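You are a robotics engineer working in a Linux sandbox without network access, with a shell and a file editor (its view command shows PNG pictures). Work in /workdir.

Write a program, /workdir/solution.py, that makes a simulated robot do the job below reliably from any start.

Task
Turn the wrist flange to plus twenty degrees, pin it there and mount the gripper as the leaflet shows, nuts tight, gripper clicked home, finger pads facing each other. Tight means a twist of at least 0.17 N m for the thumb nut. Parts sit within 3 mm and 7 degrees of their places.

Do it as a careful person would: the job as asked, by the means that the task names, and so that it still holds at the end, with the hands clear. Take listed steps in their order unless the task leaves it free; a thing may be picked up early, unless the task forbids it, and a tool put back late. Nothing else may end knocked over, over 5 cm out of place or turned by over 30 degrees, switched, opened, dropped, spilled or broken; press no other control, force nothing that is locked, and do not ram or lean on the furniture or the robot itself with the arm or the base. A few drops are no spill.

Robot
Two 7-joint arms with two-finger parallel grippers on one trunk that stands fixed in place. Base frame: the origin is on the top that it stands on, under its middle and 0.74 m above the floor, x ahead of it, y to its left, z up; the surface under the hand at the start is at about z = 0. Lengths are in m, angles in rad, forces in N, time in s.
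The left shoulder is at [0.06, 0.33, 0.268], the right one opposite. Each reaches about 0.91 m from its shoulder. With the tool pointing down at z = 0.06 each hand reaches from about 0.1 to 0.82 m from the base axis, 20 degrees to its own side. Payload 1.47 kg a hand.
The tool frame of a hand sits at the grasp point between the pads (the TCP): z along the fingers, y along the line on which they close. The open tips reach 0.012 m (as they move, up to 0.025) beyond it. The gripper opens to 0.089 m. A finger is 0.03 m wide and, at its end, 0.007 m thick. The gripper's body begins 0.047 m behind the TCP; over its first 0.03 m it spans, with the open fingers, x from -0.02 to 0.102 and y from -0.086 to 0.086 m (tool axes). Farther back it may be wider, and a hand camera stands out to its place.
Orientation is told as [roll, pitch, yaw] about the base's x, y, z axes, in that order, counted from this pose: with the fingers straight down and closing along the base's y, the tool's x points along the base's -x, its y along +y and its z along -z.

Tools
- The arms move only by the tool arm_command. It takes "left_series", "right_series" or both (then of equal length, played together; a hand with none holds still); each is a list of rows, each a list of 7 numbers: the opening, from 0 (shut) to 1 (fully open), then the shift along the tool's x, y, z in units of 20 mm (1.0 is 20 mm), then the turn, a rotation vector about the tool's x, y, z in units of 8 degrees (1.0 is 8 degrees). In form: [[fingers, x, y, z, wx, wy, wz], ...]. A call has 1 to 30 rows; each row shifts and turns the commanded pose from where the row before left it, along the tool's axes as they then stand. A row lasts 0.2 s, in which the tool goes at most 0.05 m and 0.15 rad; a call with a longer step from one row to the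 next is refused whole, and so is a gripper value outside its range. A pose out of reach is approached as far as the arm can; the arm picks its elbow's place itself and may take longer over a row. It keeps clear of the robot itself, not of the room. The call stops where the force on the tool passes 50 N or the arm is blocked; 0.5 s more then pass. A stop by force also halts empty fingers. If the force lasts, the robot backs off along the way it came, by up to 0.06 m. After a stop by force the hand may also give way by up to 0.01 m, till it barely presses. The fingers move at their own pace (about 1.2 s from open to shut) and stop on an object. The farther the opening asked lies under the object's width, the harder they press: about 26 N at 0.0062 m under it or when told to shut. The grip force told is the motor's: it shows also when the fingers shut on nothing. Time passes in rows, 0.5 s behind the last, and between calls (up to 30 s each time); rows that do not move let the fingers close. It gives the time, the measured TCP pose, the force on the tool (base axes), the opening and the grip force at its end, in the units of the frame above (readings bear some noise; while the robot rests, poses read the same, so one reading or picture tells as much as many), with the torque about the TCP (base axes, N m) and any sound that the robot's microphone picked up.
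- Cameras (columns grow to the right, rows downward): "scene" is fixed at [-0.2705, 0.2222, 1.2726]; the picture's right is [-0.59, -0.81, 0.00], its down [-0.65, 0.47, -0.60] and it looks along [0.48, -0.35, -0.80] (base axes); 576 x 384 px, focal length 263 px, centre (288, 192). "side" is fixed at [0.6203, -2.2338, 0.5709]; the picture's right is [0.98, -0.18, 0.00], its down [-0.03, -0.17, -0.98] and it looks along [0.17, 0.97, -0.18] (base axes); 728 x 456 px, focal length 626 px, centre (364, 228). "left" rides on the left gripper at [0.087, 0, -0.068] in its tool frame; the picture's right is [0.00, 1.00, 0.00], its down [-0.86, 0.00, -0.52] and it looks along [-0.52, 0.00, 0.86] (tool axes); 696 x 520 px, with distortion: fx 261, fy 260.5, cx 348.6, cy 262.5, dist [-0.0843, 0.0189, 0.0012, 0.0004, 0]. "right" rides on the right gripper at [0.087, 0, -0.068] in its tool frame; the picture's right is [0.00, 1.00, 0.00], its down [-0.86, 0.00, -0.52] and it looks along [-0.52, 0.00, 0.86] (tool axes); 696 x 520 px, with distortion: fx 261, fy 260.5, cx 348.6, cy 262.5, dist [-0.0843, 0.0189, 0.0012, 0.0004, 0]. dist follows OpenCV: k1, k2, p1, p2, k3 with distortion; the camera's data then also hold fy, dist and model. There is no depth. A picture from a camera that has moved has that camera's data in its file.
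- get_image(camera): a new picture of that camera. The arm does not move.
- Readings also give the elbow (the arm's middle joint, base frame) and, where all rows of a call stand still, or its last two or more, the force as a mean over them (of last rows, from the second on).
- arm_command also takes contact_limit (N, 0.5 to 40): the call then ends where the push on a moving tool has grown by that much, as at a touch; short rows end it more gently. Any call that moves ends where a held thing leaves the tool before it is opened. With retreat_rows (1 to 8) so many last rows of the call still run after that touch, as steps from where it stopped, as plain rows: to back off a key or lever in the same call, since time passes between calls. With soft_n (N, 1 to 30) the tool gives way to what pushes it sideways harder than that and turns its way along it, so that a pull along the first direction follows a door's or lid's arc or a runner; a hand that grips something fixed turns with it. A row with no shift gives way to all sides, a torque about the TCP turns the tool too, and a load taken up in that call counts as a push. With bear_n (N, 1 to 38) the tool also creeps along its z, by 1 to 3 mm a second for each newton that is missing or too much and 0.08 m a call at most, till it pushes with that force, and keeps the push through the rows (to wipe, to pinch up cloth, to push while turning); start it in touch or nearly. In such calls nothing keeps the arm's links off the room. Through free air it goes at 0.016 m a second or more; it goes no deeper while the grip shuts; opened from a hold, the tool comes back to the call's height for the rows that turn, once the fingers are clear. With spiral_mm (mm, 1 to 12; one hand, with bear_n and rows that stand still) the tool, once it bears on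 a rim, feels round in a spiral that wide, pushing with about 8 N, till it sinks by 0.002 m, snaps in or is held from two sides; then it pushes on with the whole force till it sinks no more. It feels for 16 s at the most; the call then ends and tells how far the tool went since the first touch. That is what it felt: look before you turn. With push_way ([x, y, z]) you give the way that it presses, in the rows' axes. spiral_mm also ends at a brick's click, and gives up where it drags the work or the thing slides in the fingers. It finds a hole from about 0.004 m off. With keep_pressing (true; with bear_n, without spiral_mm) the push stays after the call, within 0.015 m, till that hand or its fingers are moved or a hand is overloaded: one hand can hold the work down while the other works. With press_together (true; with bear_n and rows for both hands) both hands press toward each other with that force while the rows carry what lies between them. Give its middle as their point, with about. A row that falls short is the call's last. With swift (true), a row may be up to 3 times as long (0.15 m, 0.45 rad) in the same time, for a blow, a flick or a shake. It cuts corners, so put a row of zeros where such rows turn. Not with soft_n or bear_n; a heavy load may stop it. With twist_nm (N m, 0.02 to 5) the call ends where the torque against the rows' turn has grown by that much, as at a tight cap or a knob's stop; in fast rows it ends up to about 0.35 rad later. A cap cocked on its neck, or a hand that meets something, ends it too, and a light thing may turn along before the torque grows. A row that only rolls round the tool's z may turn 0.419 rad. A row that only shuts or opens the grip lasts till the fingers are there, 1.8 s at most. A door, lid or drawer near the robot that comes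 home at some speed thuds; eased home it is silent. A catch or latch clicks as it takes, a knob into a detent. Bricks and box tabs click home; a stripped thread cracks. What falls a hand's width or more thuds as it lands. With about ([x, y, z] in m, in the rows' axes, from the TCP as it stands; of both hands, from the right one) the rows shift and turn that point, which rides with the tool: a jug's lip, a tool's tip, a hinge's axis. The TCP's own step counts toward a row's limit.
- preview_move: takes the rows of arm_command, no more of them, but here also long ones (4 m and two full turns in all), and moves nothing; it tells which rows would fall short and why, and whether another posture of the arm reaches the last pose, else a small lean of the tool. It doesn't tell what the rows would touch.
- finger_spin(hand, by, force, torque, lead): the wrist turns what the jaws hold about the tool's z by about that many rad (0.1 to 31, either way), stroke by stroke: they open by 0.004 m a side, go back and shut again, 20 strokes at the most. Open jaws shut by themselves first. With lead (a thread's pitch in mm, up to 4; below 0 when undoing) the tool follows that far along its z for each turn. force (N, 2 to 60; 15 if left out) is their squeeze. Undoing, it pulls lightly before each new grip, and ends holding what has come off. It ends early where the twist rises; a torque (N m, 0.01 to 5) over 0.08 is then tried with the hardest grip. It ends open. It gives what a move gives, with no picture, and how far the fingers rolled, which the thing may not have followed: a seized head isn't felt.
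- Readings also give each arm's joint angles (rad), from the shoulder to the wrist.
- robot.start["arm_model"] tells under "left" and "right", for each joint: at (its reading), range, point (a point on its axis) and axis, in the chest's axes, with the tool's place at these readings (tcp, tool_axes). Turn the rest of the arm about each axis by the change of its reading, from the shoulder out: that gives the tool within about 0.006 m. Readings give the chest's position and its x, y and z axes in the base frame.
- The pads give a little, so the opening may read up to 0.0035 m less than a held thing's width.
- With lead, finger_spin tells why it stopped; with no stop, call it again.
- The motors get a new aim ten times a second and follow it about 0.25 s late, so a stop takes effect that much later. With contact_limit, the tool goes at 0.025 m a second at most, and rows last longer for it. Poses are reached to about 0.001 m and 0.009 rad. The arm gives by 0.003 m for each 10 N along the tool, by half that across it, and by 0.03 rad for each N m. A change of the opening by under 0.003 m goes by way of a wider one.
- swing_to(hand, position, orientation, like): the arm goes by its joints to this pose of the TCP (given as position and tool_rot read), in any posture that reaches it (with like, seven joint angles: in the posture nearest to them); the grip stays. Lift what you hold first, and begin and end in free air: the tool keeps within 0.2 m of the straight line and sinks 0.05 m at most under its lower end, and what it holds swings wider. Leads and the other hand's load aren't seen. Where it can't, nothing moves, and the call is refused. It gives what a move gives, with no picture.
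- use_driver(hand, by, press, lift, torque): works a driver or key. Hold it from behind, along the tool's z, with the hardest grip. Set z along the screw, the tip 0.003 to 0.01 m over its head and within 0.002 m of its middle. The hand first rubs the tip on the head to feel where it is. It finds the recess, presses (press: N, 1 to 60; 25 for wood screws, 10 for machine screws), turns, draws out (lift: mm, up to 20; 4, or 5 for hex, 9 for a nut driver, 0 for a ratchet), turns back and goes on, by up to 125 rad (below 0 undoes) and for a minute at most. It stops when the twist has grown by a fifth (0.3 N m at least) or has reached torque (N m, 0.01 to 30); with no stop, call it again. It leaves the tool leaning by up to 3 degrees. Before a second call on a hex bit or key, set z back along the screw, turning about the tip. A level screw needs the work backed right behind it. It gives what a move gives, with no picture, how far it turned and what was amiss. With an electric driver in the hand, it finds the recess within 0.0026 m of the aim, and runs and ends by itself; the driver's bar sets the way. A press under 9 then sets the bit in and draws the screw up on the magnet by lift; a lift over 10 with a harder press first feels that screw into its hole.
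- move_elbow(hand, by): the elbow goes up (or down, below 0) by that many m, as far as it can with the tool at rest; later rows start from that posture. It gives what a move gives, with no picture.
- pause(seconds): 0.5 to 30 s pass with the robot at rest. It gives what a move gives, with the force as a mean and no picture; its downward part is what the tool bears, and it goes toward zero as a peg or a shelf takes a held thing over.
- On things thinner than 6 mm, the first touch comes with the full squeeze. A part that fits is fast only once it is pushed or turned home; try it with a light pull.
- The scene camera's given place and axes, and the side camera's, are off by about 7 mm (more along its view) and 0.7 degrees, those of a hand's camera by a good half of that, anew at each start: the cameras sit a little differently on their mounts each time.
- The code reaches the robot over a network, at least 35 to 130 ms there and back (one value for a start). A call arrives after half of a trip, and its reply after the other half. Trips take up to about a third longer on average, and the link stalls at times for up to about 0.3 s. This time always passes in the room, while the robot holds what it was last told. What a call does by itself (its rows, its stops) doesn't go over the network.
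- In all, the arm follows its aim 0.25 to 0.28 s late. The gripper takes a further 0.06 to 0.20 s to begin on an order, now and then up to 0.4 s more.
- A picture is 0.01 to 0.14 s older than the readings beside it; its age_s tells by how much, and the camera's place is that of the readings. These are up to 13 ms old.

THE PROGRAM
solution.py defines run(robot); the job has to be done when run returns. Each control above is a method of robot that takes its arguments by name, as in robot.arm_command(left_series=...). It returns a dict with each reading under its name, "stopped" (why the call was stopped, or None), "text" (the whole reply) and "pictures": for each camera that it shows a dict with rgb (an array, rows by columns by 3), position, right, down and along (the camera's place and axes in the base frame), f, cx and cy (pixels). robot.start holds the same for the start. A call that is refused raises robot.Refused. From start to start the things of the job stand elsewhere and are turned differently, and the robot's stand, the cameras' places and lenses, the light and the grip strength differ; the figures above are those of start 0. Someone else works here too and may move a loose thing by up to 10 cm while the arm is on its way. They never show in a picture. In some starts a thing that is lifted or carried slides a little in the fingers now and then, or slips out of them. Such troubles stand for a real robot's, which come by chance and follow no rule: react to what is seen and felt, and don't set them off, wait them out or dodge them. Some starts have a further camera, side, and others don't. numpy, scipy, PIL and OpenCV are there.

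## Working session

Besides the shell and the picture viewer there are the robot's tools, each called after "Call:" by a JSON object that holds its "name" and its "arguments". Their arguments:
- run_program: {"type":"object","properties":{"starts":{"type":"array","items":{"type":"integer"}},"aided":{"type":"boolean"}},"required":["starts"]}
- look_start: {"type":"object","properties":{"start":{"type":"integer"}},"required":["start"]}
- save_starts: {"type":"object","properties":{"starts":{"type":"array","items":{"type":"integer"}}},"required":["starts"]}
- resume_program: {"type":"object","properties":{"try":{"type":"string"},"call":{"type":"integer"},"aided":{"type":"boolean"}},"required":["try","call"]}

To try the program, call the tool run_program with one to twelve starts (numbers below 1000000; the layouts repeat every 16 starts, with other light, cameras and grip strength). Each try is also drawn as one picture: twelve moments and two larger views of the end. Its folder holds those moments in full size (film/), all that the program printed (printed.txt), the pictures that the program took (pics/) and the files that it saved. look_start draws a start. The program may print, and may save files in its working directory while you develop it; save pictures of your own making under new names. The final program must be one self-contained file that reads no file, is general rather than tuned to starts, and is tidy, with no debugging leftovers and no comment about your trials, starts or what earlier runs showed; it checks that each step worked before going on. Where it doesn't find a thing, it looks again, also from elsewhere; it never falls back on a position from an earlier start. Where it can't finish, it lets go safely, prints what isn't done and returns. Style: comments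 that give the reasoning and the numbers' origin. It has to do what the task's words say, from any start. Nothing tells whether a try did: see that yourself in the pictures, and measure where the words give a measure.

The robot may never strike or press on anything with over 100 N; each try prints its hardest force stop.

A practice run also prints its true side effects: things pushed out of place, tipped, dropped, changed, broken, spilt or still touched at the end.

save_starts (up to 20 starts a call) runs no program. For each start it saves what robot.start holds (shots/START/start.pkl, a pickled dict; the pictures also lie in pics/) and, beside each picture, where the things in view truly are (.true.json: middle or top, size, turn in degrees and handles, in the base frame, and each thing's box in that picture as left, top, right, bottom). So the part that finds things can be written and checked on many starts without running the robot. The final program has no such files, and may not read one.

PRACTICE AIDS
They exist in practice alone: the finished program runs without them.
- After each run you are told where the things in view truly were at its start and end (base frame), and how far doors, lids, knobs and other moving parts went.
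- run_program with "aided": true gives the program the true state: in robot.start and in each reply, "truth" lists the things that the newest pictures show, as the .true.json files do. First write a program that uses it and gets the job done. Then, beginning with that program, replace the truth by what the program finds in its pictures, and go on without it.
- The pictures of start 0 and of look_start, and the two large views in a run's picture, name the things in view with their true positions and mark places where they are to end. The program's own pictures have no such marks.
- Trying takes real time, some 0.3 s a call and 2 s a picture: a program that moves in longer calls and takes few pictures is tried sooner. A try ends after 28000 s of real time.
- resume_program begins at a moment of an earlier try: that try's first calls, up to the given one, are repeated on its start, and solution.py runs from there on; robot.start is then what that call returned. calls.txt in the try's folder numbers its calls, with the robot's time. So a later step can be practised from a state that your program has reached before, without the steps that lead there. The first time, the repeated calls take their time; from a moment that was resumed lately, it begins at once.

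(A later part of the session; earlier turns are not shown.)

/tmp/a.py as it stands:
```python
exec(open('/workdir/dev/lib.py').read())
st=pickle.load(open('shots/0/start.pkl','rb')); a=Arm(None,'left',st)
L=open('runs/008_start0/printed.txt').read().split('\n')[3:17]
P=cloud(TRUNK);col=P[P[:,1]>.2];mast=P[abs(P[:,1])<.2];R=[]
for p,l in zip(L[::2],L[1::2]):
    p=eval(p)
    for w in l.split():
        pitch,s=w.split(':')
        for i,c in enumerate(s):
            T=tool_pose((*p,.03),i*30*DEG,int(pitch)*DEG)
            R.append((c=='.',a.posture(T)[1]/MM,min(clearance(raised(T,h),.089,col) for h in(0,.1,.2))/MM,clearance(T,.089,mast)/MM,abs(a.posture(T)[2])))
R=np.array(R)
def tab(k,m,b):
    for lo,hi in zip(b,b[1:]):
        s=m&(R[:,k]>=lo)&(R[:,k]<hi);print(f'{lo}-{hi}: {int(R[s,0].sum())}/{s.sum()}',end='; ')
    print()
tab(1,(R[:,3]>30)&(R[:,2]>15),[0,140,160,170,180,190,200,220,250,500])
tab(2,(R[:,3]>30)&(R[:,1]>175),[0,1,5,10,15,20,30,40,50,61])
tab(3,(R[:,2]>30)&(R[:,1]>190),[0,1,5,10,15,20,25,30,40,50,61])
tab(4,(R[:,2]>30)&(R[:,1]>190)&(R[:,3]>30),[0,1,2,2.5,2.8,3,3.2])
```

```bash
cd /workdir; ls; ls runs; wc -l src/*.py dev/*.py; cat mk.sh; cat src/10_geometry.py
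```

```text
dev
mk.sh
pics
runs
shots
solution.py
src
start0
v
002_start0
003_start0
004_start0
005_start0
006_start0
007_start0
008_start0
009_start0
009_start2
  173 src/10_geometry.py
  169 src/20_models.py
  157 src/30_view.py
  128 src/50_arm.py
  221 src/60_job.py
    3 src/90_run.py
    8 dev/aid.py
   57 dev/base.py
   41 dev/debug.py
   23 dev/geo.py
   35 dev/lib.py
   14 dev/mont.py
   37 dev/sift.py
 1066 total
#!/bin/bash
cd /workdir; cat src/*.py $(for a in "$@"; do echo dev/$a.py; done) > solution.py; python3 -c "import runpy;runpy.run_path('solution.py')" && date
import functools
import itertools
import math
from dataclasses import dataclass

import cv2
import numpy as np
from scipy import ndimage
from scipy.spatial.transform import Rotation

MM = 1e-3
DEG = math.pi / 180


# --------------------------------------------------------------------------------------------
# Poses (4 x 4 matrices) and shapes
# --------------------------------------------------------------------------------------------

def pose(x=0.0, y=0.0, z=0.0, yaw=0.0):
    c, s = math.cos(yaw), math.sin(yaw)
    return np.array([[c, -s, 0, x], [s, c, 0, y], [0, 0, 1, z], [0, 0, 0, 1.0]])


def motion(shift=(0, 0, 0), turn=(0, 0, 0)):
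    """The pose made of a shift and a rotation vector."""
    T = np.eye(4)
    T[:3, :3] = cv2.Rodrigues(np.array(turn, float))[0]
    T[:3, 3] = shift
    return T


def inverse(T):
    out = np.eye(4)
    out[:3, :3] = T[:3, :3].T
    out[:3, 3] = -T[:3, :3].T @ T[:3, 3]
    return out


def apply(T, points):
    return np.asarray(points, float) @ T[:3, :3].T + T[:3, 3]


def raised(T, height):
    return pose(z=height) @ T


def yaw_of(T):
    return math.atan2(T[1, 0] - T[0, 1], T[0, 0] + T[1, 1])


def turn_between(A, B):
    """The rotation vector, in A's axes, that turns A into B."""
    return Rotation.from_matrix(A[:3, :3].T @ B[:3, :3]).as_rotvec()


def wrap(angle, period=2 * math.pi):
    return (angle + period / 2) % period - period / 2


def norm(v):
    return np.linalg.norm(v, axis=-1)


def unit(v):
    return v / np.maximum(norm(v), 1e-12)[..., None]


def circle(radius, z, x=0.0, y=0.0):
    """A level ring of corners, anticlockwise; given in mm, returned in m."""
    a = np.linspace(0, 2 * math.pi, int(np.clip(radius * 3, 16, 72)), endpoint=False)
    return np.c_[x + radius * np.cos(a), y + radius * np.sin(a), np.full(len(a), z)] * MM


def oblong(half_x, half_y, z, x=0.0, y=0.0, corner=0.0):
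    """A level rectangle, anticlockwise, its corners rounded on request; mm in, m out."""
    ring = []
    for quarter, (sx, sy) in enumerate([(1, 1), (-1, 1), (-1, -1), (1, -1)]):
        for a in (quarter + np.linspace(0, 1, 6 if corner else 1)) * math.pi / 2:
            ring.append([x + sx * (half_x - corner) + corner * math.cos(a),
                         y + sy * (half_y - corner) + corner * math.sin(a), z])
    return np.array(ring) * MM


OUTLINE, STEP, DARK_LINE, BRIGHT_LINE = range(4)    # what an edge of a shape looks like


class Shape:
    """Convex solids with lines drawn on them, kept as sample points on edges and faces."""

    def __init__(self, spacing=1.5):
        self.spacing = spacing * MM
        self.solids = []                    # (face normals, face offsets) of each solid
        self.edges = np.zeros((0, 13))      # point, direction, both faces' normals, look
        self.skin = np.zeros((0, 6))        # point, normal
        self.paint = np.zeros(0, str)       # the colour at each point of the skin

    def line(self, a, b, left=(0, 0, 1), right=(0, 0, 1), look=STEP):
        count = max(1, round(norm(b - a) / self.spacing))
        points = a + np.outer((np.arange(count) + 0.5) / count, b - a)
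        rest = np.tile(np.r_[unit(b - a), left, right, look], (count, 1))
        self.edges = np.r_[self.edges, np.c_[points, rest]]
        return self

    def mark(self, ring, look=STEP):
        """A closed line on a level face: the rim of a hole, or a print."""
        for a, b in zip(ring, np.roll(ring, -1, 0)):
            self.line(a, b, look=look)
        return self

    def solid(self, lower, upper, colour, lines=True):
        """The solid between two rings. Of a round one's upright edges only the outline shows."""
        next_lower, next_upper = np.roll(lower, -1, 0), np.roll(upper, -1, 0)
        sides = unit(np.cross(next_lower - lower, upper - lower))
        up = np.array([0, 0, 1.0])
        self.solids.append((np.r_[sides, [up, -up]],
                            np.r_[(sides * lower).sum(1), upper[0, 2], -lower[0, 2]]))
        skin = []
        for i, side in enumerate(sides):
            if lines:
                self.line(lower[i], next_lower[i], side, -up)
                self.line(upper[i], next_upper[i], side, up)
                self.line(lower[i], upper[i], side, sides[i - 1],
                          STEP if side @ sides[i - 1] < 0.85 else OUTLINE)
            for u in self._fractions(next_lower[i] - lower[i]):
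                a, b = lower[i] + u * (next_lower[i] - lower[i]), upper[i] + u * (next_upper[i] - upper[i])
                skin += [np.r_[a + v * (b - a), side] for v in self._fractions(b - a)]
        low, size = upper.min(0), np.ptp(upper, axis=0)
        top = np.array([low + size * (u, v, 0) for u in self._fractions(size[:1])
                        for v in self._fractions(size[1:2])])
        skin += [np.r_[p, up] for p in top if (sides @ p < self.solids[-1][1][:-2]).all()]
        self.skin = np.r_[self.skin, skin]
        self.paint = np.r_[self.paint, [colour] * len(skin)]
        return self

    def box(self, half_x, half_y, z0, z1, colour, x=0.0, y=0.0, corner=0.0, lines=True):
        return self.solid(oblong(half_x, half_y, z0, x, y, corner),
                          oblong(half_x, half_y, z1, x, y, corner), colour, lines)

    def rod(self, radius, z0, z1, colour, x=0.0, y=0.0, lines=True):
        return self.solid(circle(radius, z0, x, y), circle(radius, z1, x, y), colour, lines)

    def _fractions(self, span):
        count = max(1, round(norm(span) / (2 * self.spacing)))
        return (np.arange(count) + 0.5) / count

    def hides(self, points, eye, margin=0.0):
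        """Which points the solids, grown by the margin, hide from the eye (shape's own axes)."""
        hidden = np.zeros(len(points), bool)
        start = points + 0.3 * MM * unit(eye - points)      # off the face that a point lies on
        for normals, offsets in self.solids:
            near = start @ normals.T - (offsets + margin - 0.02 * MM)
            far = normals @ eye - (offsets + margin - 0.02 * MM)
            with np.errstate(divide="ignore", invalid="ignore"):
                crossing = near / (near - far)
            enter = np.where(near > 0, np.where(far > 0, 2, crossing), 0).max(1)
            leave = np.where((near <= 0) & (far > 0), crossing, 1).min(1)
            hidden |= enter < leave
        return hidden

    def edges_seen_from(self, eye):
        e = self.edges
        left = ((eye - e[:, :3]) * e[:, 6:9]).sum(1) > 0
        right = ((eye - e[:, :3]) * e[:, 9:12]).sum(1) > 0
        e = e[np.where(e[:, 12] == OUTLINE, left != right, left | right)]
        e = e[~self.hides(e[:, :3], eye)]
        return e[:, :3], e[:, 3:6], e[:, 12]

    def skin_seen_from(self, eye):
        facing = (unit(eye - self.skin[:, :3]) * self.skin[:, 3:]).sum(1)
        keep = facing > 0.15
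        keep[keep] = ~self.hides(self.skin[keep, :3], eye)
        return self.skin[keep, :3], self.paint[keep], facing[keep]
```

```bash
cd /workdir; cat src/20_models.py
```

```text
# --------------------------------------------------------------------------------------------
# The things of the job. All measures are in mm, taken from close pictures of the things; each
# shape stands on z = 0.
# --------------------------------------------------------------------------------------------

def dial_ring(z):
    """The dial's outline: a sector of radius 82 over +-54 degrees, closed round the hub."""
    outer, inner = np.linspace(126, 234, 13) * DEG, np.linspace(-76, 76, 13) * DEG
    x = np.r_[82 * np.cos(outer), 44 * np.cos(inner)]
    y = np.r_[82 * np.sin(outer), 44 * np.sin(inner)]
    return np.c_[x, y, np.full(len(x), z)] * MM


def stand_shape():
    """What stays put of the flange's stand. The dial's zero lies toward -x."""
    shape = Shape(2.5).box(58, 72, 0, 8, "steel").box(38, 52, 8, 85, "steel", lines=False)
    shape.solid(dial_ring(85), dial_ring(95), "black", lines=False)
    for a, b in zip(dial_ring(95)[:12], dial_ring(95)[1:13]):
        shape.line(a, b)
    for angle in range(-45, 50, 5):
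        x, y = -math.cos(angle * DEG), -math.sin(angle * DEG)
        for radius in (66.5, 67.5):
            ends = np.array([[r * x, r * y, 95] for r in (radius, radius + 1)]) * MM
            shape.line(*ends, look=BRIGHT_LINE)
        if angle % 20 == 0:
            shape.mark(circle(3.8, 95, 56 * x, 56 * y))
    return shape


def flange_shape():
    """The disc that turns, with its studs, the dowel's hole and the orange tab toward -x."""
    shape = Shape(2).rod(44, 95, 110, "steel", lines=False).mark(circle(44, 110))
    shape.mark(circle(39, 110), DARK_LINE).mark(circle(5, 110, 14))
    shape.box(11.25, 9, 96, 109.5, "orange", x=-53.25).mark(circle(3.4, 109.5, -56))
    return shape.rod(2.5, 110, 134, "steel", y=33).rod(2.5, 110, 134, "steel", y=-33)


def plate_shape():
    shape = Shape().box(45, 24, 0, 12, "blue", corner=11).mark(circle(4.35, 12, 0, 14))
    for side in (1, -1):
        shape.mark(circle(3.45, 12, side * 33)).rod(2.3, 12, 21, "shiny", x=side * 11)
    return shape


def gripper_shape():
    shape = Shape(2).box(19, 27, 0, 12, "black").box(19, 27, 12, 40, "orange").box(12, 27, 40, 43.5, "black")
    for side in (1, -1):
        shape.box(10, 8, 43.5, 50, "shiny", y=side * 17).box(4, 3, 50, 59.5, "shiny", y=side * 17)
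    return shape


def finger_shape():
    """A wedge with its black pad toward +y."""
    shape = Shape(1.2).box(9, 8, 0, 14, "steel").solid(oblong(9, 8, 14), oblong(9, 3, 48, y=5), "steel")
    return shape.box(8, 1.25, 26, 46, "black", y=9.25)


STAND, FLANGE = stand_shape(), flange_shape()
# The stand with the space under the dial filled in: a hand clear of this can also leave upward.
STAND_HULL = Shape(3).box(58, 72, 0, 8, "steel").box(38, 52, 8, 85, "steel")
STAND_HULL.solid(dial_ring(0), dial_ring(95), "black")
# The leaflet's easel; the middle of its lower front edge is the origin, its face leans toward +x.
EASEL = Shape(6).solid(oblong(97, 210, 0, x=97), oblong(2, 210, 265, x=151), "paper")
# The robot's camera mast and its columns (base frame), with the berth that it gives them.
TRUNK = Shape(5).box(67, 37, 0, 92, "robot", x=-15)
TRUNK.solid(circle(22, 95), circle(22, 600, -100), "robot")
for _y in (330, -330):
    TRUNK.rod(64, 0, 330, "robot", 60, _y)


@dataclass(frozen=True)
class Hold:
    """A way to hold an upright part between the pads."""
    yaw: float      # of the hand, in the part's axes; at zero the fingers close along y
    width: float
    floor: float    # the tips stay above this height of the part, clear of what it sits in
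    cost: float = 0.0


@dataclass(frozen=True, eq=False)
class Kind:
    name: str
    shape: Shape
    symmetry: int           # in how many turns about z it looks the same; 0 if it is round
    holds: tuple = ()
    entry: float = 0.0      # how far above its seat it first meets its mate

    def turns(self, round_steps):
        count = self.symmetry or round_steps
        return np.arange(count) * 2 * math.pi / count


PIN = Kind("index pin", Shape(1).rod(2.8, 0, 24, "shiny").rod(8, 24, 46.7, "red"), 0,
           (Hold(0, 16.4 * MM, 30 * MM),), 24.5 * MM)
DOWEL = Kind("dowel", Shape(0.8).rod(4, 0, 21.7, "shiny"), 0,
             (Hold(0, 8 * MM, 13 * MM),), 11 * MM)
PLATE = Kind("adapter plate", plate_shape(), 1,
             (Hold(0, 48 * MM, 2.5 * MM), Hold(90 * DEG, 27 * MM, 13.5 * MM, 3)), 24 * MM)
NUT = Kind("thumb nut", Shape(1).rod(8, 0, 7, "brass").rod(12.1, 7, 19, "brass").mark(circle(2.8, 19)), 0,
           (Hold(0, 24.5 * MM, 10.5 * MM),), 12 * MM)
GRIPPER = Kind("air gripper", gripper_shape(), 2,
               (Hold(0, 54 * MM, 17 * MM), Hold(90 * DEG, 38 * MM, 23 * MM, 0.3)), 19 * MM)
FINGER = Kind("gripper finger", finger_shape(), 1,
              (Hold(90 * DEG, 18 * MM, 12 * MM),), 10 * MM)
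BLOCK = Kind("pin block", Shape(2).box(40, 20, 0, 30, "black").mark(circle(4, 30, 20)).mark(circle(4, 30, -20)), 2)

# Where each part ends, in the turned flange's axes, as the leaflet draws it.
TARGET_ANGLE = 20 * DEG
SEATS = {
    PIN: [pose(-56 * MM, 0, 85 * MM)],
    DOWEL: [pose(14 * MM, 0, 99 * MM)],
    PLATE: [pose(0, 0, 110 * MM, -90 * DEG)],                                   # its third hole on the dowel
    NUT: [pose(0, side * 33 * MM, 122 * MM) for side in (1, -1)],
    GRIPPER: [pose(0, 0, 122 * MM, 90 * DEG)],                                  # across, between the nuts
    FINGER: [pose(side * 17 * MM, 0, 172 * MM, side * 90 * DEG) for side in (1, -1)],   # pads inward
}


def finger_tip(opening):
    """How far the tips reach beyond the TCP. Each finger swings on a 55 mm link, which gives
    the stated 12 mm when open and 25 mm when nearly shut."""
    return math.sqrt(0.055 ** 2 - (opening / 2 - 0.009) ** 2) - 0.030


def hand_outline(opening):
    """What a hand hides from its own camera (tool axes): body, pads, their ribs, knuckles."""
    tip, half = finger_tip(opening) / MM, opening / 2 / MM
    shape = Shape(20).box(37, 60, -140, -78, "robot", lines=False)
    for side in (1, -1):
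        shape.box(15, 3.5, tip - 42, tip - 1.5, "robot", y=side * (half + 3.5), lines=False)
        shape.box(7.5, 4, tip - 60, tip - 12, "robot", y=side * (half + 10), lines=False)
        shape.box(16, 22, -90, tip - 40, "robot", y=side * (half + 23), lines=False)
    return shape


def hand_boxes(opening):
    """Boxes round the whole hand (tool axes), as rows of low and high x, |y| and z."""
    tip, half = finger_tip(opening) / MM, opening / 2 / MM
    return MM * np.array([
        [-15, 15, half, half + 7, tip - 42, tip],           # pads
        [-8, 8, half + 7, half + 14, tip - 45, tip - 12],   # their ribs
        [-17, 17, half + 4, half + 19, -76, tip - 39],      # inner links
        [-10, 10, half + 4, half + 28, -76, tip - 46],
        [-10, 10, 25, half + 41.5, -90, tip - 56],          # outer links
        [-21, 21, -52, 52, -80, -47],                       # palm
        [-38, 38, -53, 53, -200, -80],                      # body
        [-65, -37, -22, 22, -135, -92],                     # its plug
        [30, 100, -12, 12, -145, -90],                      # the camera's boom
        [70, 125, -25, 25, -120, -58],                      # camera
        [-62, 62, -62, 62, -310, -200]])                    # wrist


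def clearance(tool, opening, points):
    """The least distance from a hand at that pose to any of the points, up to 6 cm."""
    local = apply(inverse(tool), points)
    local[:, 1] = abs(local[:, 1])
    local = local[(abs(local[:, 0] - 0.03) < 0.16) & (local[:, 1] < 0.15) & (local[:, 2] < 0.09)]
    boxes = hand_boxes(opening)
    outside = np.maximum(boxes[:, ::2] - local[:, None], local[:, None] - boxes[:, 1::2])
    return float(norm(np.maximum(outside, 0)).min(initial=0.06))


@functools.cache
def cloud(shape):
    """Points all over a shape, about 3 mm apart at the closest."""
    points = np.r_[shape.edges[:, :3], shape.skin[:, :3]]
    return points[np.unique(np.round(points / (3 * MM)), axis=0, return_index=True)[1]]
```

```bash
cd /workdir; cat src/30_view.py src/50_arm.py
```

```text
# --------------------------------------------------------------------------------------------
# Pictures, and fitting shapes to their edges
# --------------------------------------------------------------------------------------------

def sample(image, pixels):
    """Bilinear values of an image at an array of (column, row) places."""
    flat = pixels.reshape(-1, 2).astype(np.float32)
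    rows = -(-len(flat) // 1024)                # remap takes no map longer than 32767 a side
    grid = np.zeros((max(rows, 1) * 1024, 2), np.float32)
    grid[:len(flat)] = flat
    values = cv2.remap(image, grid.reshape(-1, 1024, 2), None, cv2.INTER_LINEAR,
                       borderMode=cv2.BORDER_REPLICATE)
    return values.reshape(len(grid), -1)[:len(flat)].reshape(pixels.shape[:-1] + image.shape[2:])


class Mount:
    """A hand camera's place on its tool: as the robot tells it, and how far that is off."""

    def __init__(self):
        self.readings = []
        self.told = np.eye(4)
        self.error = np.eye(4)

    def note(self, camera_in_tool):
        """The tool's angles read noisier than the camera's, so their relation is averaged."""
        self.readings.append(camera_in_tool)
        self.told = np.mean(self.readings, 0)
        self.told[:3, :3] = Rotation.from_matrix(self.told[:3, :3]).as_matrix()


class View:
    """One picture of a hand camera."""

    def __init__(self, picture, mount, tool, opening):
        self.mount, self.opening = mount, opening
        axes = np.c_[picture["right"], picture["down"], picture["along"]]
        self.told = motion(picture["position"], Rotation.from_matrix(axes).as_rotvec())
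        mount.note(inverse(tool) @ self.told)
        self.focal = np.array([picture["f"], picture.get("fy", picture["f"])])
        self.centre = np.array([picture["cx"], picture["cy"]])
        self.distortion = picture.get("dist", np.zeros(5))
        self.raw = np.asarray(picture["rgb"], np.uint8)
        self.size = np.array(self.raw.shape[1::-1])
        self.hand = hand_outline(opening)

    @property
    def camera(self):
        return self.told @ self.mount.error

    @property
    def tool(self):
        return self.told @ inverse(self.mount.told)

    def pixels(self, local):
        """Where points given in the camera's axes show (OpenCV's lens model)."""
        k1, k2, p1, p2, k3 = self.distortion
        depth = np.maximum(local[..., 2], 1e-3)
        x, y = local[..., 0] / depth, local[..., 1] / depth
        r2 = x * x + y * y
        gain = 1 + r2 * (k1 + r2 * (k2 + r2 * k3))
        return np.stack([x * gain + 2 * p1 * x * y + p2 * (r2 + 2 * x * x),
                         y * gain + 2 * p2 * x * y + p1 * (r2 + 2 * y * y)], -1) * self.focal + self.centre

    def project(self, points):
        return self.pixels(apply(inverse(self.camera), points))

    def sees(self, points, blockers=(), margin=1.5 * MM):
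        """Which points lie in the picture, behind neither the hand nor a (shape, pose) given."""
        at = self.project(points)
        seen = ((at > 4) & (at < self.size - 5)).all(-1)
        for shape, T in [(self.hand, self.tool), *blockers]:
            back = inverse(T)
            seen[seen] = ~shape.hides(apply(back, points[seen]), apply(back, self.camera[:3, 3]), margin)
        return seen


def slopes(view):
    """First and second derivatives of a picture. The root evens out dark and bright edges."""
    tone = cv2.GaussianBlur(np.sqrt(view.raw.astype(np.float32) + 30) * 24, (0, 0), 0.8)
    across, down = (cv2.Sobel(tone, -1, *order) / 8 for order in ((1, 0), (0, 1)))
    grey = tone.mean(2)
    return across, down, np.dstack([cv2.Sobel(grey, -1, *o) / 4 for o in ((2, 0), (1, 1), (0, 2))])


def edge_strength(view, pixels, normals, looks):
    """How clearly the picture shows, at each pixel, an edge that runs square to its normal."""
    across, down, bends = slopes(view)
    nx, ny = normals[..., :1], normals[..., 1:]
    gx, gy = sample(across, pixels), sample(down, pixels)
    strength = (norm(gx * nx + gy * ny) - 0.5 * norm(gy * nx - gx * ny)) / math.sqrt(3)
    if (looks > STEP).any():
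        bend = (sample(bends, pixels) * np.concatenate([nx * nx, 2 * nx * ny, ny * ny], -1)).sum(-1)
        strength = np.where(looks == DARK_LINE, bend, np.where(looks == BRIGHT_LINE, -bend, strength))
    return strength


def edges_in_view(view, shape, T, blockers=()):
    """A posed shape's visible edge points: in its own axes, as pixels, their normals and looks."""
    points, directions, looks = shape.edges_seen_from(apply(inverse(T), view.camera[:3, 3]))
    seen = view.sees(apply(T, points), blockers)
    points, directions = points[seen], directions[seen]
    pixels = view.project(apply(T, points))
    along = unit(view.project(apply(T, points + 0.1 * MM * directions)) - pixels)
    return points, pixels, along[:, ::-1] * (1, -1), looks[seen]


FAINT_EDGE = 2.0    # grey levels per pixel: above the grain, below a steel edge against the table


def nearest_edges(view, pixels, normals, looks, reach):
    """Offset along each normal to the likeliest edge within reach, and a trust from 0 to 1."""
    steps = np.arange(-reach - 0.5, reach + 0.75, 0.5)
    profile = edge_strength(view, pixels[:, None] + steps[:, None] * normals[:, None],
                            normals[:, None], looks[:, None])
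    before, here, after = profile[:, :-2], profile[:, 1:-1], profile[:, 2:]
    peaks = np.where((here >= before) & (here > after), np.maximum(here - FAINT_EDGE / 2, 0), 0)
    best = np.arange(len(pixels)), (np.sqrt(peaks) * np.exp(-(steps[1:-1] / reach) ** 2)).argmax(1)
    curve = np.minimum(before[best] - 2 * here[best] + after[best], -1e-6)
    offsets = steps[1:-1][best[1]] + np.clip(0.25 * (before[best] - after[best]) / curve, -0.5, 0.5)
    return offsets, peaks[best] ** 2 / (peaks[best] ** 2 + FAINT_EDGE ** 2)


def fit(scene, spread, reaches=(6, 4, 3, 2, 1.5, 1.5)):
    """Fit parameters to picture edges by robust Gauss-Newton steps with a shrinking search.

    scene(x) lists (view, shape, pose, blockers); x starts at zero and is expected within
    spread of it. Returns x and the share of the shapes' visible edges that the pictures confirm.
    """
    spread = np.asarray(spread, float)
    x, support = np.zeros(len(spread)), 0.0
    for reach in reaches:
        matches, offsets, trusts = [], [], []
        for view, shape, T, blockers in scene(x):
            points, pixels, normals, looks = edges_in_view(view, shape, T, blockers)
            offset, trust = nearest_edges(view, pixels, normals, looks, reach)
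            matches.append((points, pixels, normals))
            offsets.append(offset)
            trusts.append(trust)
        offsets, trusts = np.concatenate(offsets), np.concatenate(trusts)
        if len(offsets) < 12:
            return x, 0.0
        jacobian = np.array([
            np.concatenate([((view.project(apply(T, points)) - pixels) * normals).sum(1)
                            for (view, _, T, _), (points, pixels, normals) in zip(scene(x + nudge), matches)])
            for nudge in np.diag(spread) * 0.01]).T / 0.01
        step = np.zeros(len(x))
        for _ in range(6):
            weights = trusts / (1 + ((offsets - jacobian @ step) / (0.3 * reach)) ** 2)
            step = np.linalg.solve((jacobian.T * weights) @ jacobian + np.eye(len(x)),
                                   (jacobian.T * weights) @ offsets - x / spread)
        x = x + step * spread
        support = np.mean(trusts * np.exp(-(offsets - jacobian @ step) ** 2 / 2))
    scene(x)
    return x, float(support)


# --------------------------------------------------------------------------------------------
# One arm
# --------------------------------------------------------------------------------------------

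FULL_OPENING = 0.089
DOWN = np.diag([-1.0, 1.0, -1.0, 1.0])      # the tool with the fingers straight down, yaw 0
WRIST = (0, 0, -0.25)                       # the wrist joint in the tool's axes, from the arm model
TRAVEL_HEIGHT = 0.30                        # a held part then passes over the finished work (0.22 m)


class Setback(Exception):
    """A step did not work out this time."""


def tool_pose(position, yaw, pitch=0.0):
    """The tool pointing down, then leaning about the line on which its fingers close."""
    return pose(*position, yaw) @ motion(turn=(0, pitch, 0)) @ DOWN


class Arm:
    def __init__(self, robot, side, state):
        self.robot, self.side, self.state = robot, side, state
        self.sign = 1 if side == "left" else -1
        self.shoulder = np.array([0.06, self.sign * 0.33])
        self.mount = Mount()
        self.aim = self.tool                # the commanded pose, which the rows build on
        self.fingers = min(1.0, self.opening / FULL_OPENING)

    @property
    def tool(self):
        turn = Rotation.from_euler("xyz", self.state[f"{self.side}_tool_rot"]).as_rotvec()
        return motion(self.state[f"{self.side}_position"], turn) @ DOWN

    @property
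    def opening(self):
        return self.state[f"{self.side}_gripper_width"]

    @property
    def force(self):
        return np.array(self.state[f"{self.side}_force"])

    def look(self):
        picture = self.robot.get_image(camera=self.side)["pictures"][self.side]
        return View(picture, self.mount, self.tool, self.opening)

    def posture(self, T):
        """The wrist's bearing and distance from the shoulder, and the hand's twist. The twist is
        about the last joint's angle: zero with the camera outermost, at its stop near a half turn."""
        out = apply(T, WRIST)[:2] - self.shoulder
        bearing = math.atan2(out[1], out[0])
        return np.array([bearing, norm(out), wrap(yaw_of(T @ DOWN) + math.pi - bearing)])

    def arc(self, start, end):
        """Waypoints that lead the wrist round the shoulder, and the twist not across its stop."""
        first, last = self.posture(start), self.posture(end)
        leans = [turn_between(tool_pose((0, 0, 0), yaw_of(T @ DOWN)), T) for T in (start, end)]
        count = math.ceil(max(abs(last - first)[[0, 2]] / (0.5, 1.5)) + 1e-9)
        path = []
        for share in np.arange(1, count) / count:
            bearing, distance, twist = first + share * (last - first)
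            T = tool_pose((0, 0, start[2, 3] + share * (end[2, 3] - start[2, 3])), twist + bearing - math.pi)
            T = T @ motion(turn=leans[0] + share * (leans[1] - leans[0]))
            T[:2, 3] = self.shoulder + apply(pose(yaw=bearing), (distance, 0, 0))[:2] - apply(T, WRIST)[:2]
            path.append(T)
        return path + [end]

    def route(self, start, end):
        """Straight up, across over everything, straight down."""
        above = [raised(T, max(0.0, TRAVEL_HEIGHT - T[2, 3])) for T in (start, end)]
        return [above[0], *self.arc(*above), end]

    def rows(self, path, stride, turn):
        rows, here = [], self.aim
        for goal in path:
            shift, rotation = goal[:3, 3] - here[:3, 3], turn_between(here, goal)
            count = max(1, math.ceil(norm(shift) / stride), math.ceil(norm(rotation) / turn))
            for i in range(count):
                axes = (here @ motion(turn=rotation * i / count))[:3, :3]
                rows.append([self.fingers, *(axes.T @ shift / count / 0.02).tolist(),
                             *(rotation / count / (8 * DEG)).tolist()])
            here = goal
        return rows

    def reaches(self, path):
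        try:
            reply = self.robot.preview_move(**{f"{self.side}_series": self.rows(path, 4.0, 4.0)})
        except self.robot.Refused:
            return False
        self.why = reply["text"]
        return "fall short" not in reply["text"]

    def send(self, rows, **options):
        self.state = self.robot.arm_command(**{f"{self.side}_series": rows}, **options)
        return self.state

    def follow(self, path, stride=0.04, turn=0.14, **options):
        """Run through the waypoints. False if the arm was stopped or fell short."""
        rows = self.rows(path, stride, turn)
        for first in range(0, len(rows), 30):
            reply = self.send(rows[first:first + 30], **options)
            if reply["stopped"] or "out of reach" in reply["text"]:
                self.aim = self.tool
                return False
        self.aim = path[-1]
        return True

    def move(self, path, **options):
        if not self.follow(path, **options):
            raise Setback(f"the {self.side} arm was stopped on its way")

    def travel(self, target):
        self.move(self.route(self.aim, target))

    def set_opening(self, width):
        self.fingers = float(np.clip(width / FULL_OPENING, 0, 1))
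        self.send([[self.fingers, 0, 0, 0, 0, 0, 0]])

    @property
    def rest(self):
        """Out to its own side, where the arm leaves the other one the whole table."""
        bearing = self.sign * 65 * DEG
        return tool_pose(apply(pose(*self.shoulder, TRAVEL_HEIGHT, bearing), (0.36, 0, 0)), bearing + math.pi)

    def park(self):
        if norm(self.aim[:3, 3] - self.rest[:3, 3]) > 0.01:
            self.travel(self.rest)
```

```bash
cd /workdir; cat src/60_job.py src/90_run.py dev/debug.py dev/aid.py dev/lib.py
```

```text
@dataclass(eq=False)
class Thing:
    kind: Kind
    pose: np.ndarray
    mounted: bool = False


@dataclass(eq=False)
class Plan:
    arm: Arm
    hold: Hold
    grip: np.ndarray        # the tool's pose in the part's axes
    seat: np.ndarray        # the part's pose at the end


FINGER_GAP = 6 * MM
MIN_CLEARANCE = 1.0 * MM


def grips(kind):
    """All grips of an upright part, as (hold, the tool's pose in the part's axes, lean)."""
    for hold in kind.holds:
        for yaw in kind.turns(24) if kind.symmetry == 0 else (0, math.pi):
            for lean in np.array([0, 15, -15, 30, -30, 45, -45, 60, -60]) * DEG:
                # A leaning pad touches the floor with a corner, so the part is held near that.
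                touch = 0.0 if lean == 0 else -math.copysign(8 * MM, lean)
                height = hold.floor + 7 * MM * abs(math.sin(lean))
                yield hold, (tool_pose((0, 0, height), hold.yaw + yaw, lean)
                             @ motion((-touch, 0, -finger_tip(hold.width)))), abs(lean)


class Job:
    def __init__(self, robot):
        self.robot = robot
        self.arms = [Arm(robot, side, robot.start) for side in ("left", "right")]
        self.views = [View(robot.start["pictures"][arm.side], arm.mount, arm.tool, arm.opening)
                      for arm in self.arms if arm.side in robot.start["pictures"]]
        self.stand = self.easel = None
        self.stand_for = {}
        self.angle = 0.0
        self.things = []

    def flange(self, arm):
        return self.stand_for[arm] @ pose(yaw=self.angle)

    def use(self, arm):
        for other in self.arms:
            if other is not arm:
                other.park()
        return arm

    def survey(self, arm):
        self.use(arm).fingers = 1.0
        for x, y, yaw in ((0.33, 0.42, 180), (0.34, 0.22, 180), (0.34, 0.05, 160), (0.19, 0.13, 95)):
            arm.travel(tool_pose((x, arm.sign * y, TRAVEL_HEIGHT), arm.sign * yaw * DEG))
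            self.views.append(arm.look())

    def calibrate(self, arm):
        self.use(arm).fingers = 1.0
        views = []
        bearing = arm.posture(self.stand @ DOWN)[0]
        for twist, back, height in ((-120, 0.02, 0.18), (-60, 0.05, 0.17), (0, 0.0, 0.19), (60, 0.05, 0.17), (120, 0.02, 0.18)):
            T = tool_pose((*self.stand[:2, 3], height), bearing + math.pi + twist * DEG) @ motion((-back, 0, 0))
            arm.move(arm.arc(arm.aim, T) if views else arm.route(arm.aim, T))
            views.append(arm.look())
        self.views += views

        def scene(x):
            arm.mount.error = motion(x[:3], x[3:6])
            stand = self.stand @ pose(x[6], x[7], 0, x[8])
            flange = stand @ pose(yaw=self.angle + x[9])
            return [term for view in views for term in ((view, STAND, stand, [(FLANGE, flange)]), (view, FLANGE, flange, []))]
        x, support = fit(scene, [4 * MM] * 3 + [0.4 * DEG] * 3 + [5 * MM, 5 * MM, 3 * DEG, 3 * DEG], (16, 12, 9, 6, 4, 3, 2, 1.5, 1.5))
        self.stand = self.stand_for[arm] = self.stand @ pose(x[6], x[7], 0, x[8])
        self.angle += x[9]
        log("calib", arm.side, x[:3] / MM, x[3:6] / DEG, self.stand[:2, 3] / MM, yaw_of(self.stand) / DEG, self.angle / DEG, support)

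    def blockers(self, but=None):
        return [(STAND, self.stand), (FLANGE, self.stand @ pose(yaw=self.angle))] + [
            (t.kind.shape, t.pose) for t in self.things if t is not but]

    def obstacles(self, but=None):
        placed = [(STAND_HULL, self.stand), (EASEL, self.easel), (TRUNK, np.eye(4))] + self.blockers(but)[1:]
        return np.concatenate([apply(T, cloud(shape)) for shape, T in placed])

    def refine(self, thing, views):
        blockers = self.blockers(thing)
        x, support = fit(lambda x: [(v, thing.kind.shape, thing.pose @ pose(x[0], x[1], 0, x[2]), blockers) for v in views],
                         [5 * MM, 5 * MM, (10 if thing.kind.symmetry else 0.01) * DEG])
        thing.pose = thing.pose @ pose(x[0], x[1], 0, x[2])
        log("refine", thing.kind.name, x[:2] / MM, x[2] / DEG, thing.pose[:2, 3] / MM, support)

    def strain(self, arm, tool, opening, points):
        """How awkward a pose of the hand is; infinite if it is out of the question."""
        _, distance, twist = arm.posture(tool)
        if not 0.17 < distance < 0.66 or abs(twist) > 2.9:
            return math.inf
        room = clearance(tool, opening, points)
        if room < MIN_CLEARANCE:
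            return math.inf
        return (8 * MM / room + distance + 40 * max(0, 0.2 - distance) + 10 * max(0, distance - 0.5)
                + 0.1 * abs(twist) + 3 * max(0, abs(twist) - 2.4))

    def plan(self, thing, seats):
        kind, points, options = thing.kind, self.obstacles(thing), []
        for arm in self.arms:
            places = {}
            for hold, grip, lean in grips(kind):
                opening = hold.width + 2 * FINGER_GAP
                cost = hold.cost + 3 * lean + self.strain(arm, thing.pose @ grip, opening, points)
                if cost == math.inf or (kind is NUT and lean):
                    continue
                best = []
                for seat, turn in itertools.product(seats, kind.turns(24)):
                    end = self.flange(arm) @ seat @ pose(yaw=turn)
                    key = (np.round(end @ grip, 4) + 0.0).tobytes()
                    if key not in places:
                        places[key] = self.strain(arm, end @ grip, opening, points)
                    best.append((cost + places[key], Plan(arm, hold, grip, end)))
                options.append(min(best, key=lambda o: o[0]))
        options = sorted((o for o in options if o[0] < math.inf), key=lambda o: o[0])
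        for cost, plan in options[:20]:
            arm, pick = self.use(plan.arm), thing.pose @ plan.grip
            ok = arm.reaches(arm.route(arm.aim, pick) + arm.route(pick, plan.seat @ plan.grip))
            log("plan", kind.name, len(options), arm.side, cost, "yaw", yaw_of(pick @ DOWN) / DEG, yaw_of(plan.seat @ plan.grip @ DOWN) / DEG, "lean", math.acos(-pick[2, 2]) / DEG, ok or arm.why)
            if ok:
                return plan
        raise Setback(f"no grip of the {kind.name} is in reach")

    def settle(self, arm, target, tolerance=0.3 * MM):
        for _ in range(6):
            miss = target[:3, 3] - arm.tool[:3, 3]
            if norm(miss * (1, 1, 0.4)) < tolerance:
                break
            arm.move([motion(miss * 0.8) @ arm.aim])
        log("settle", _, (target[:3, 3] - arm.tool[:3, 3]) / MM)

    def turn_flange(self):
        arm = self.use(self.arms[0 if self.stand[1, 3] > -0.05 else 1])
        def on_tab(angle):
            return self.stand_for[arm] @ pose(yaw=angle) @ tool_pose((-62 * MM, 0, 99 * MM + finger_tip(18 * MM)), math.pi)
        arm.fingers = 32 * MM / FULL_OPENING
        arm.travel(on_tab(self.angle))
        arm.set_opening(0)
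        arm.move([on_tab(a) for a in np.linspace(self.angle, TARGET_ANGLE, 11)[1:]])
        self.settle(arm, on_tab(TARGET_ANGLE))
        arm.set_opening(30 * MM)
        arm.move([raised(arm.aim, 0.05)])
        arm.set_opening(1)
        view = arm.look()
        x, support = fit(lambda x: [(view, FLANGE, self.stand_for[arm] @ pose(yaw=TARGET_ANGLE + x[0]), [])], [3 * DEG])
        self.angle = TARGET_ANGLE + x[0]
        log("angle", self.angle / DEG, support)

    def in_hand(self, arm, kind, grip):
        view = arm.look()
        def held(x):
            return view.tool @ motion((x[0], x[1], x[2]), (0, x[3], x[4])) @ inverse(grip)
        for spread in ([3 * MM, 0.3 * MM, 3 * MM, 3 * DEG, 1 * DEG], [3 * MM, 0.3 * MM, 0.01 * MM, 0.01 * DEG, 1 * DEG]):
            x, support = fit(lambda x: [(view, kind.shape, held(x), [])], spread)
            log("in hand", x[:3] / MM, x[3:] / DEG, support)
        return grip

    def mount(self, thing, seats):
        kind = thing.kind
        plan = self.plan(thing, seats)
        arm, grip = plan.arm, plan.grip
        arm.fingers = (plan.hold.width + 2 * FINGER_GAP) / FULL_OPENING
        top = kind.shape.skin[:, 2].max()
        arm.travel(raised(thing.pose @ grip, 0.12))
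        views = [arm.look()]
        self.refine(thing, views)
        arm.move([raised(thing.pose @ grip, top - plan.hold.floor + 15 * MM)])
        self.refine(thing, [arm.look()])
        arm.move([raised(thing.pose @ grip, top - plan.hold.floor + 5 * MM), thing.pose @ grip], contact_limit=8)
        self.settle(arm, thing.pose @ grip)
        self.refine(thing, [arm.look()])
        arm.set_opening(0)
        held = inverse(arm.tool) @ thing.pose
        grip = inverse(motion((held[0, 3], 0, held[2, 3]), turn_between(np.eye(4), inverse(grip))))
        self.in_hand(arm, kind, grip)
        arm.move([raised(arm.aim, 0.02)], stride=0.005)
        end = plan.seat @ grip
        arm.travel(raised(end, kind.entry + 0.03))
        self.in_hand(arm, kind, grip)
        arm.move([raised(end, kind.entry + 0.004)])
        self.settle(arm, raised(end, kind.entry + 0.004))
        bottom = raised(arm.aim, -kind.entry - 0.004 - 0.006)
        for limit in (4,) if kind is NUT else (6, 12, 25):
            arm.follow([bottom], stride=0.002, contact_limit=limit)
            log("push", limit, (arm.tool - end)[:3, 3] / MM, arm.force, truth(kind))
        if kind is NUT:
            arm.look()
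            for _ in range(4):
                arm.state = self.robot.finger_spin(hand=arm.side, by=31, lead=1.0, torque=0.25)
                log("spin", (arm.tool - end)[:3, 3] / MM, arm.force, truth(kind))
                if arm.state["stopped"]:
                    break
            arm.aim = arm.tool
        arm.set_opening(plan.hold.width + 2 * FINGER_GAP)
        arm.move([raised(arm.aim, top - plan.hold.floor + 0.015)])
        thing.pose, thing.mounted = plan.seat, True
        arm.set_opening(1)
        self.refine(thing, [arm.look()])
        log("done", truth(kind))

    def work(self):
        for arm in self.arms:
            self.survey(arm)
            if self.stand is None:
                self.find_stand()
            self.calibrate(arm)
        self.find_things()
        self.turn_flange()
        for kind, seats in SEATS.items():
            for seat, thing in zip(seats, [t for t in self.things if t.kind is kind]):
                self.mount(thing, [seat])
        for arm in self.arms:
            arm.park()


def run(robot):
    Job(robot).work()


# ---- development harness ----
import pickle, time
np.set_printoptions(precision=2,suppress=True,linewidth=200)
_D={'truth':{}, 'views':[], 't':0, 'f':None,'n':0}
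def log(*a):
    if _D['f'] is None: _D['f']=open('log.txt','w')
    print(f"[{_D['n']} {_D['t']:.0f}s v{len(_D['views'])-1}]",*[round(float(x),2) if isinstance(x,(float,np.floating)) else x for x in a],file=_D['f'],flush=True)
def truth(kind):
    return [(t['centre'],t['yaw'],t['tilt'],t['foot_top_z'][0]) for t in _D['truth'].get(kind.name,[])]
def _note(r):
    new={}
    for t in r.get('truth') or []: new.setdefault(t['name'],[]).append(t)
    _D['truth'].update(new)
class _Spy:
    def __init__(s,r): s._r=r; s.start=r.start; s.Refused=r.Refused; _note(r.start)
    def __getattr__(s,n):
        def f(**k):
            _D['n']+=1
            r=getattr(s._r,n)(**k); _note(r); _D['t']=r.get('time',_D['t'])
            if n not in('get_image','preview_move'):
                ex=[l for l in r['text'].split('\n') if not l.startswith(('left_','right_','chest','time','stops so','left joints allow','right joints allow')) and 'changed by as much' not in l]
                if ex: log('   >',n,' | '.join(ex)[:500])
            return r
        return f
_vi=View.__init__
def _vinit(s,picture,mount,tool,opening):
    _vi(s,picture,mount,tool,opening); s.no=len(_D['views'])
    _D['views'].append(dict(cam={k:v for k,v in picture.items() if k!='rgb'},png=cv2.imencode('.png',picture['rgb'][:,:,::-1])[1],mount=mount,tool=tool,opening=opening,truth=dict(_D['truth']),call=_D['n']))
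View.__init__=_vinit
_run=run
def run(robot):
    t0=time.time();c0=time.process_time()
    try: _run(_Spy(robot))
    finally:
        ms=[]
        for v in _D['views']:
            if v['mount'] not in ms: ms.append(v['mount'])
            v['error']=v['mount'].error; v['mount']=ms.index(v['mount'])
        pickle.dump(_D['views'],open('views.pk','wb')); log('real',time.time()-t0,'cpu',time.process_time()-c0)

def _T(t): return pose(*t['centre'][:2],t['foot_top_z'][0],t['yaw']*DEG)
def _fs(s):
    s.stand=pose(*_D['truth']['wrist flange'][0]['pivot']); s.easel=_T(_D['truth']['leaflet'][0])@pose(y=-.0975,yaw=90*DEG)
def _ft(s):
    for k in (PIN,DOWEL,PLATE,NUT,GRIPPER,FINGER,BLOCK):
        for t in _D['truth'].get(k.name,[]): s.things.append(Thing(k,_T(t)@pose(y=-.0012*(k is FINGER))))
Job.find_stand=_fs; Job.find_things=_ft
import sys,glob,pickle,json,os,time
for f in sorted(glob.glob('/workdir/src/[1-8]*.py')): exec(compile(open(f).read(),f,'exec'))
np.set_printoptions(precision=3,suppress=True,linewidth=160)
def oldview(f,mount,w=.0888):
    d=pickle.load(open(f+'.pkl','rb')); c=dict(d['cam'],rgb=cv2.imread(f+'.png')[:,:,::-1].copy())
    T=np.eye(4);T[:3,3]=d['pose'][0];T[:3,:3]=d['pose'][1]
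    return View(c,mount,T,w)
def overlay(v,items,size=400,pad=1.25,blockers=(),label='',gamma=.8):
    px=np.concatenate([edges_in_view(v,s,T,blockers)[1] for s,T in items])
    al=np.concatenate([v.project(apply(T,s.skin[:,:3])) for s,T in items])
    al=np.clip(al,0,v.size)
    c=(al.min(0)+al.max(0))/2; h=max(20,np.ptp(al,axis=0).max()/2*pad); k=size/2/h
    im=cv2.warpAffine(((v.raw[:,:,::-1]/255.)**gamma*255).astype(np.uint8),np.array([[k,0,size/2-k*c[0]],[0,k,size/2-k*c[1]]]),(size,size),flags=cv2.INTER_CUBIC)
    for p in (px-c)*k+size/2: cv2.circle(im,tuple((p*16).round().astype(int).tolist()),10,(0,255,0),-1,cv2.LINE_AA,4)
    cv2.putText(im,label,(3,12),0,0.4,(0,255,255),1)
    return im
def sheet(ims,cols,f='/workdir/v/a.png'):
    ims=list(ims)
    while len(ims)%cols: ims.append(ims[0]*0)
    cv2.imwrite(f,np.vstack([np.hstack(ims[i:i+cols]) for i in range(0,len(ims),cols)]))
def tune(make,par,views,T,keys=None,rounds=3,blockers=()):
    def score(p):
        s=make(**p);t=0
        for v in views:
            _,px,n,l=edges_in_view(v,s,T,blockers); e=np.maximum(edge_strength(v,px,n,l),0); t+=np.sqrt(e).mean()
        return t/len(views)
    best=score(par)
    for st in (1,.5,.25)[:rounds]:
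        for k in keys or par:
            for sg in(1,-1):
                while True:
                    q=dict(par);q[k]+=sg*st;sc=score(q)
                    if sc<=best: break
                    best,par=sc,q
    print(round(best,3),par); return par
```

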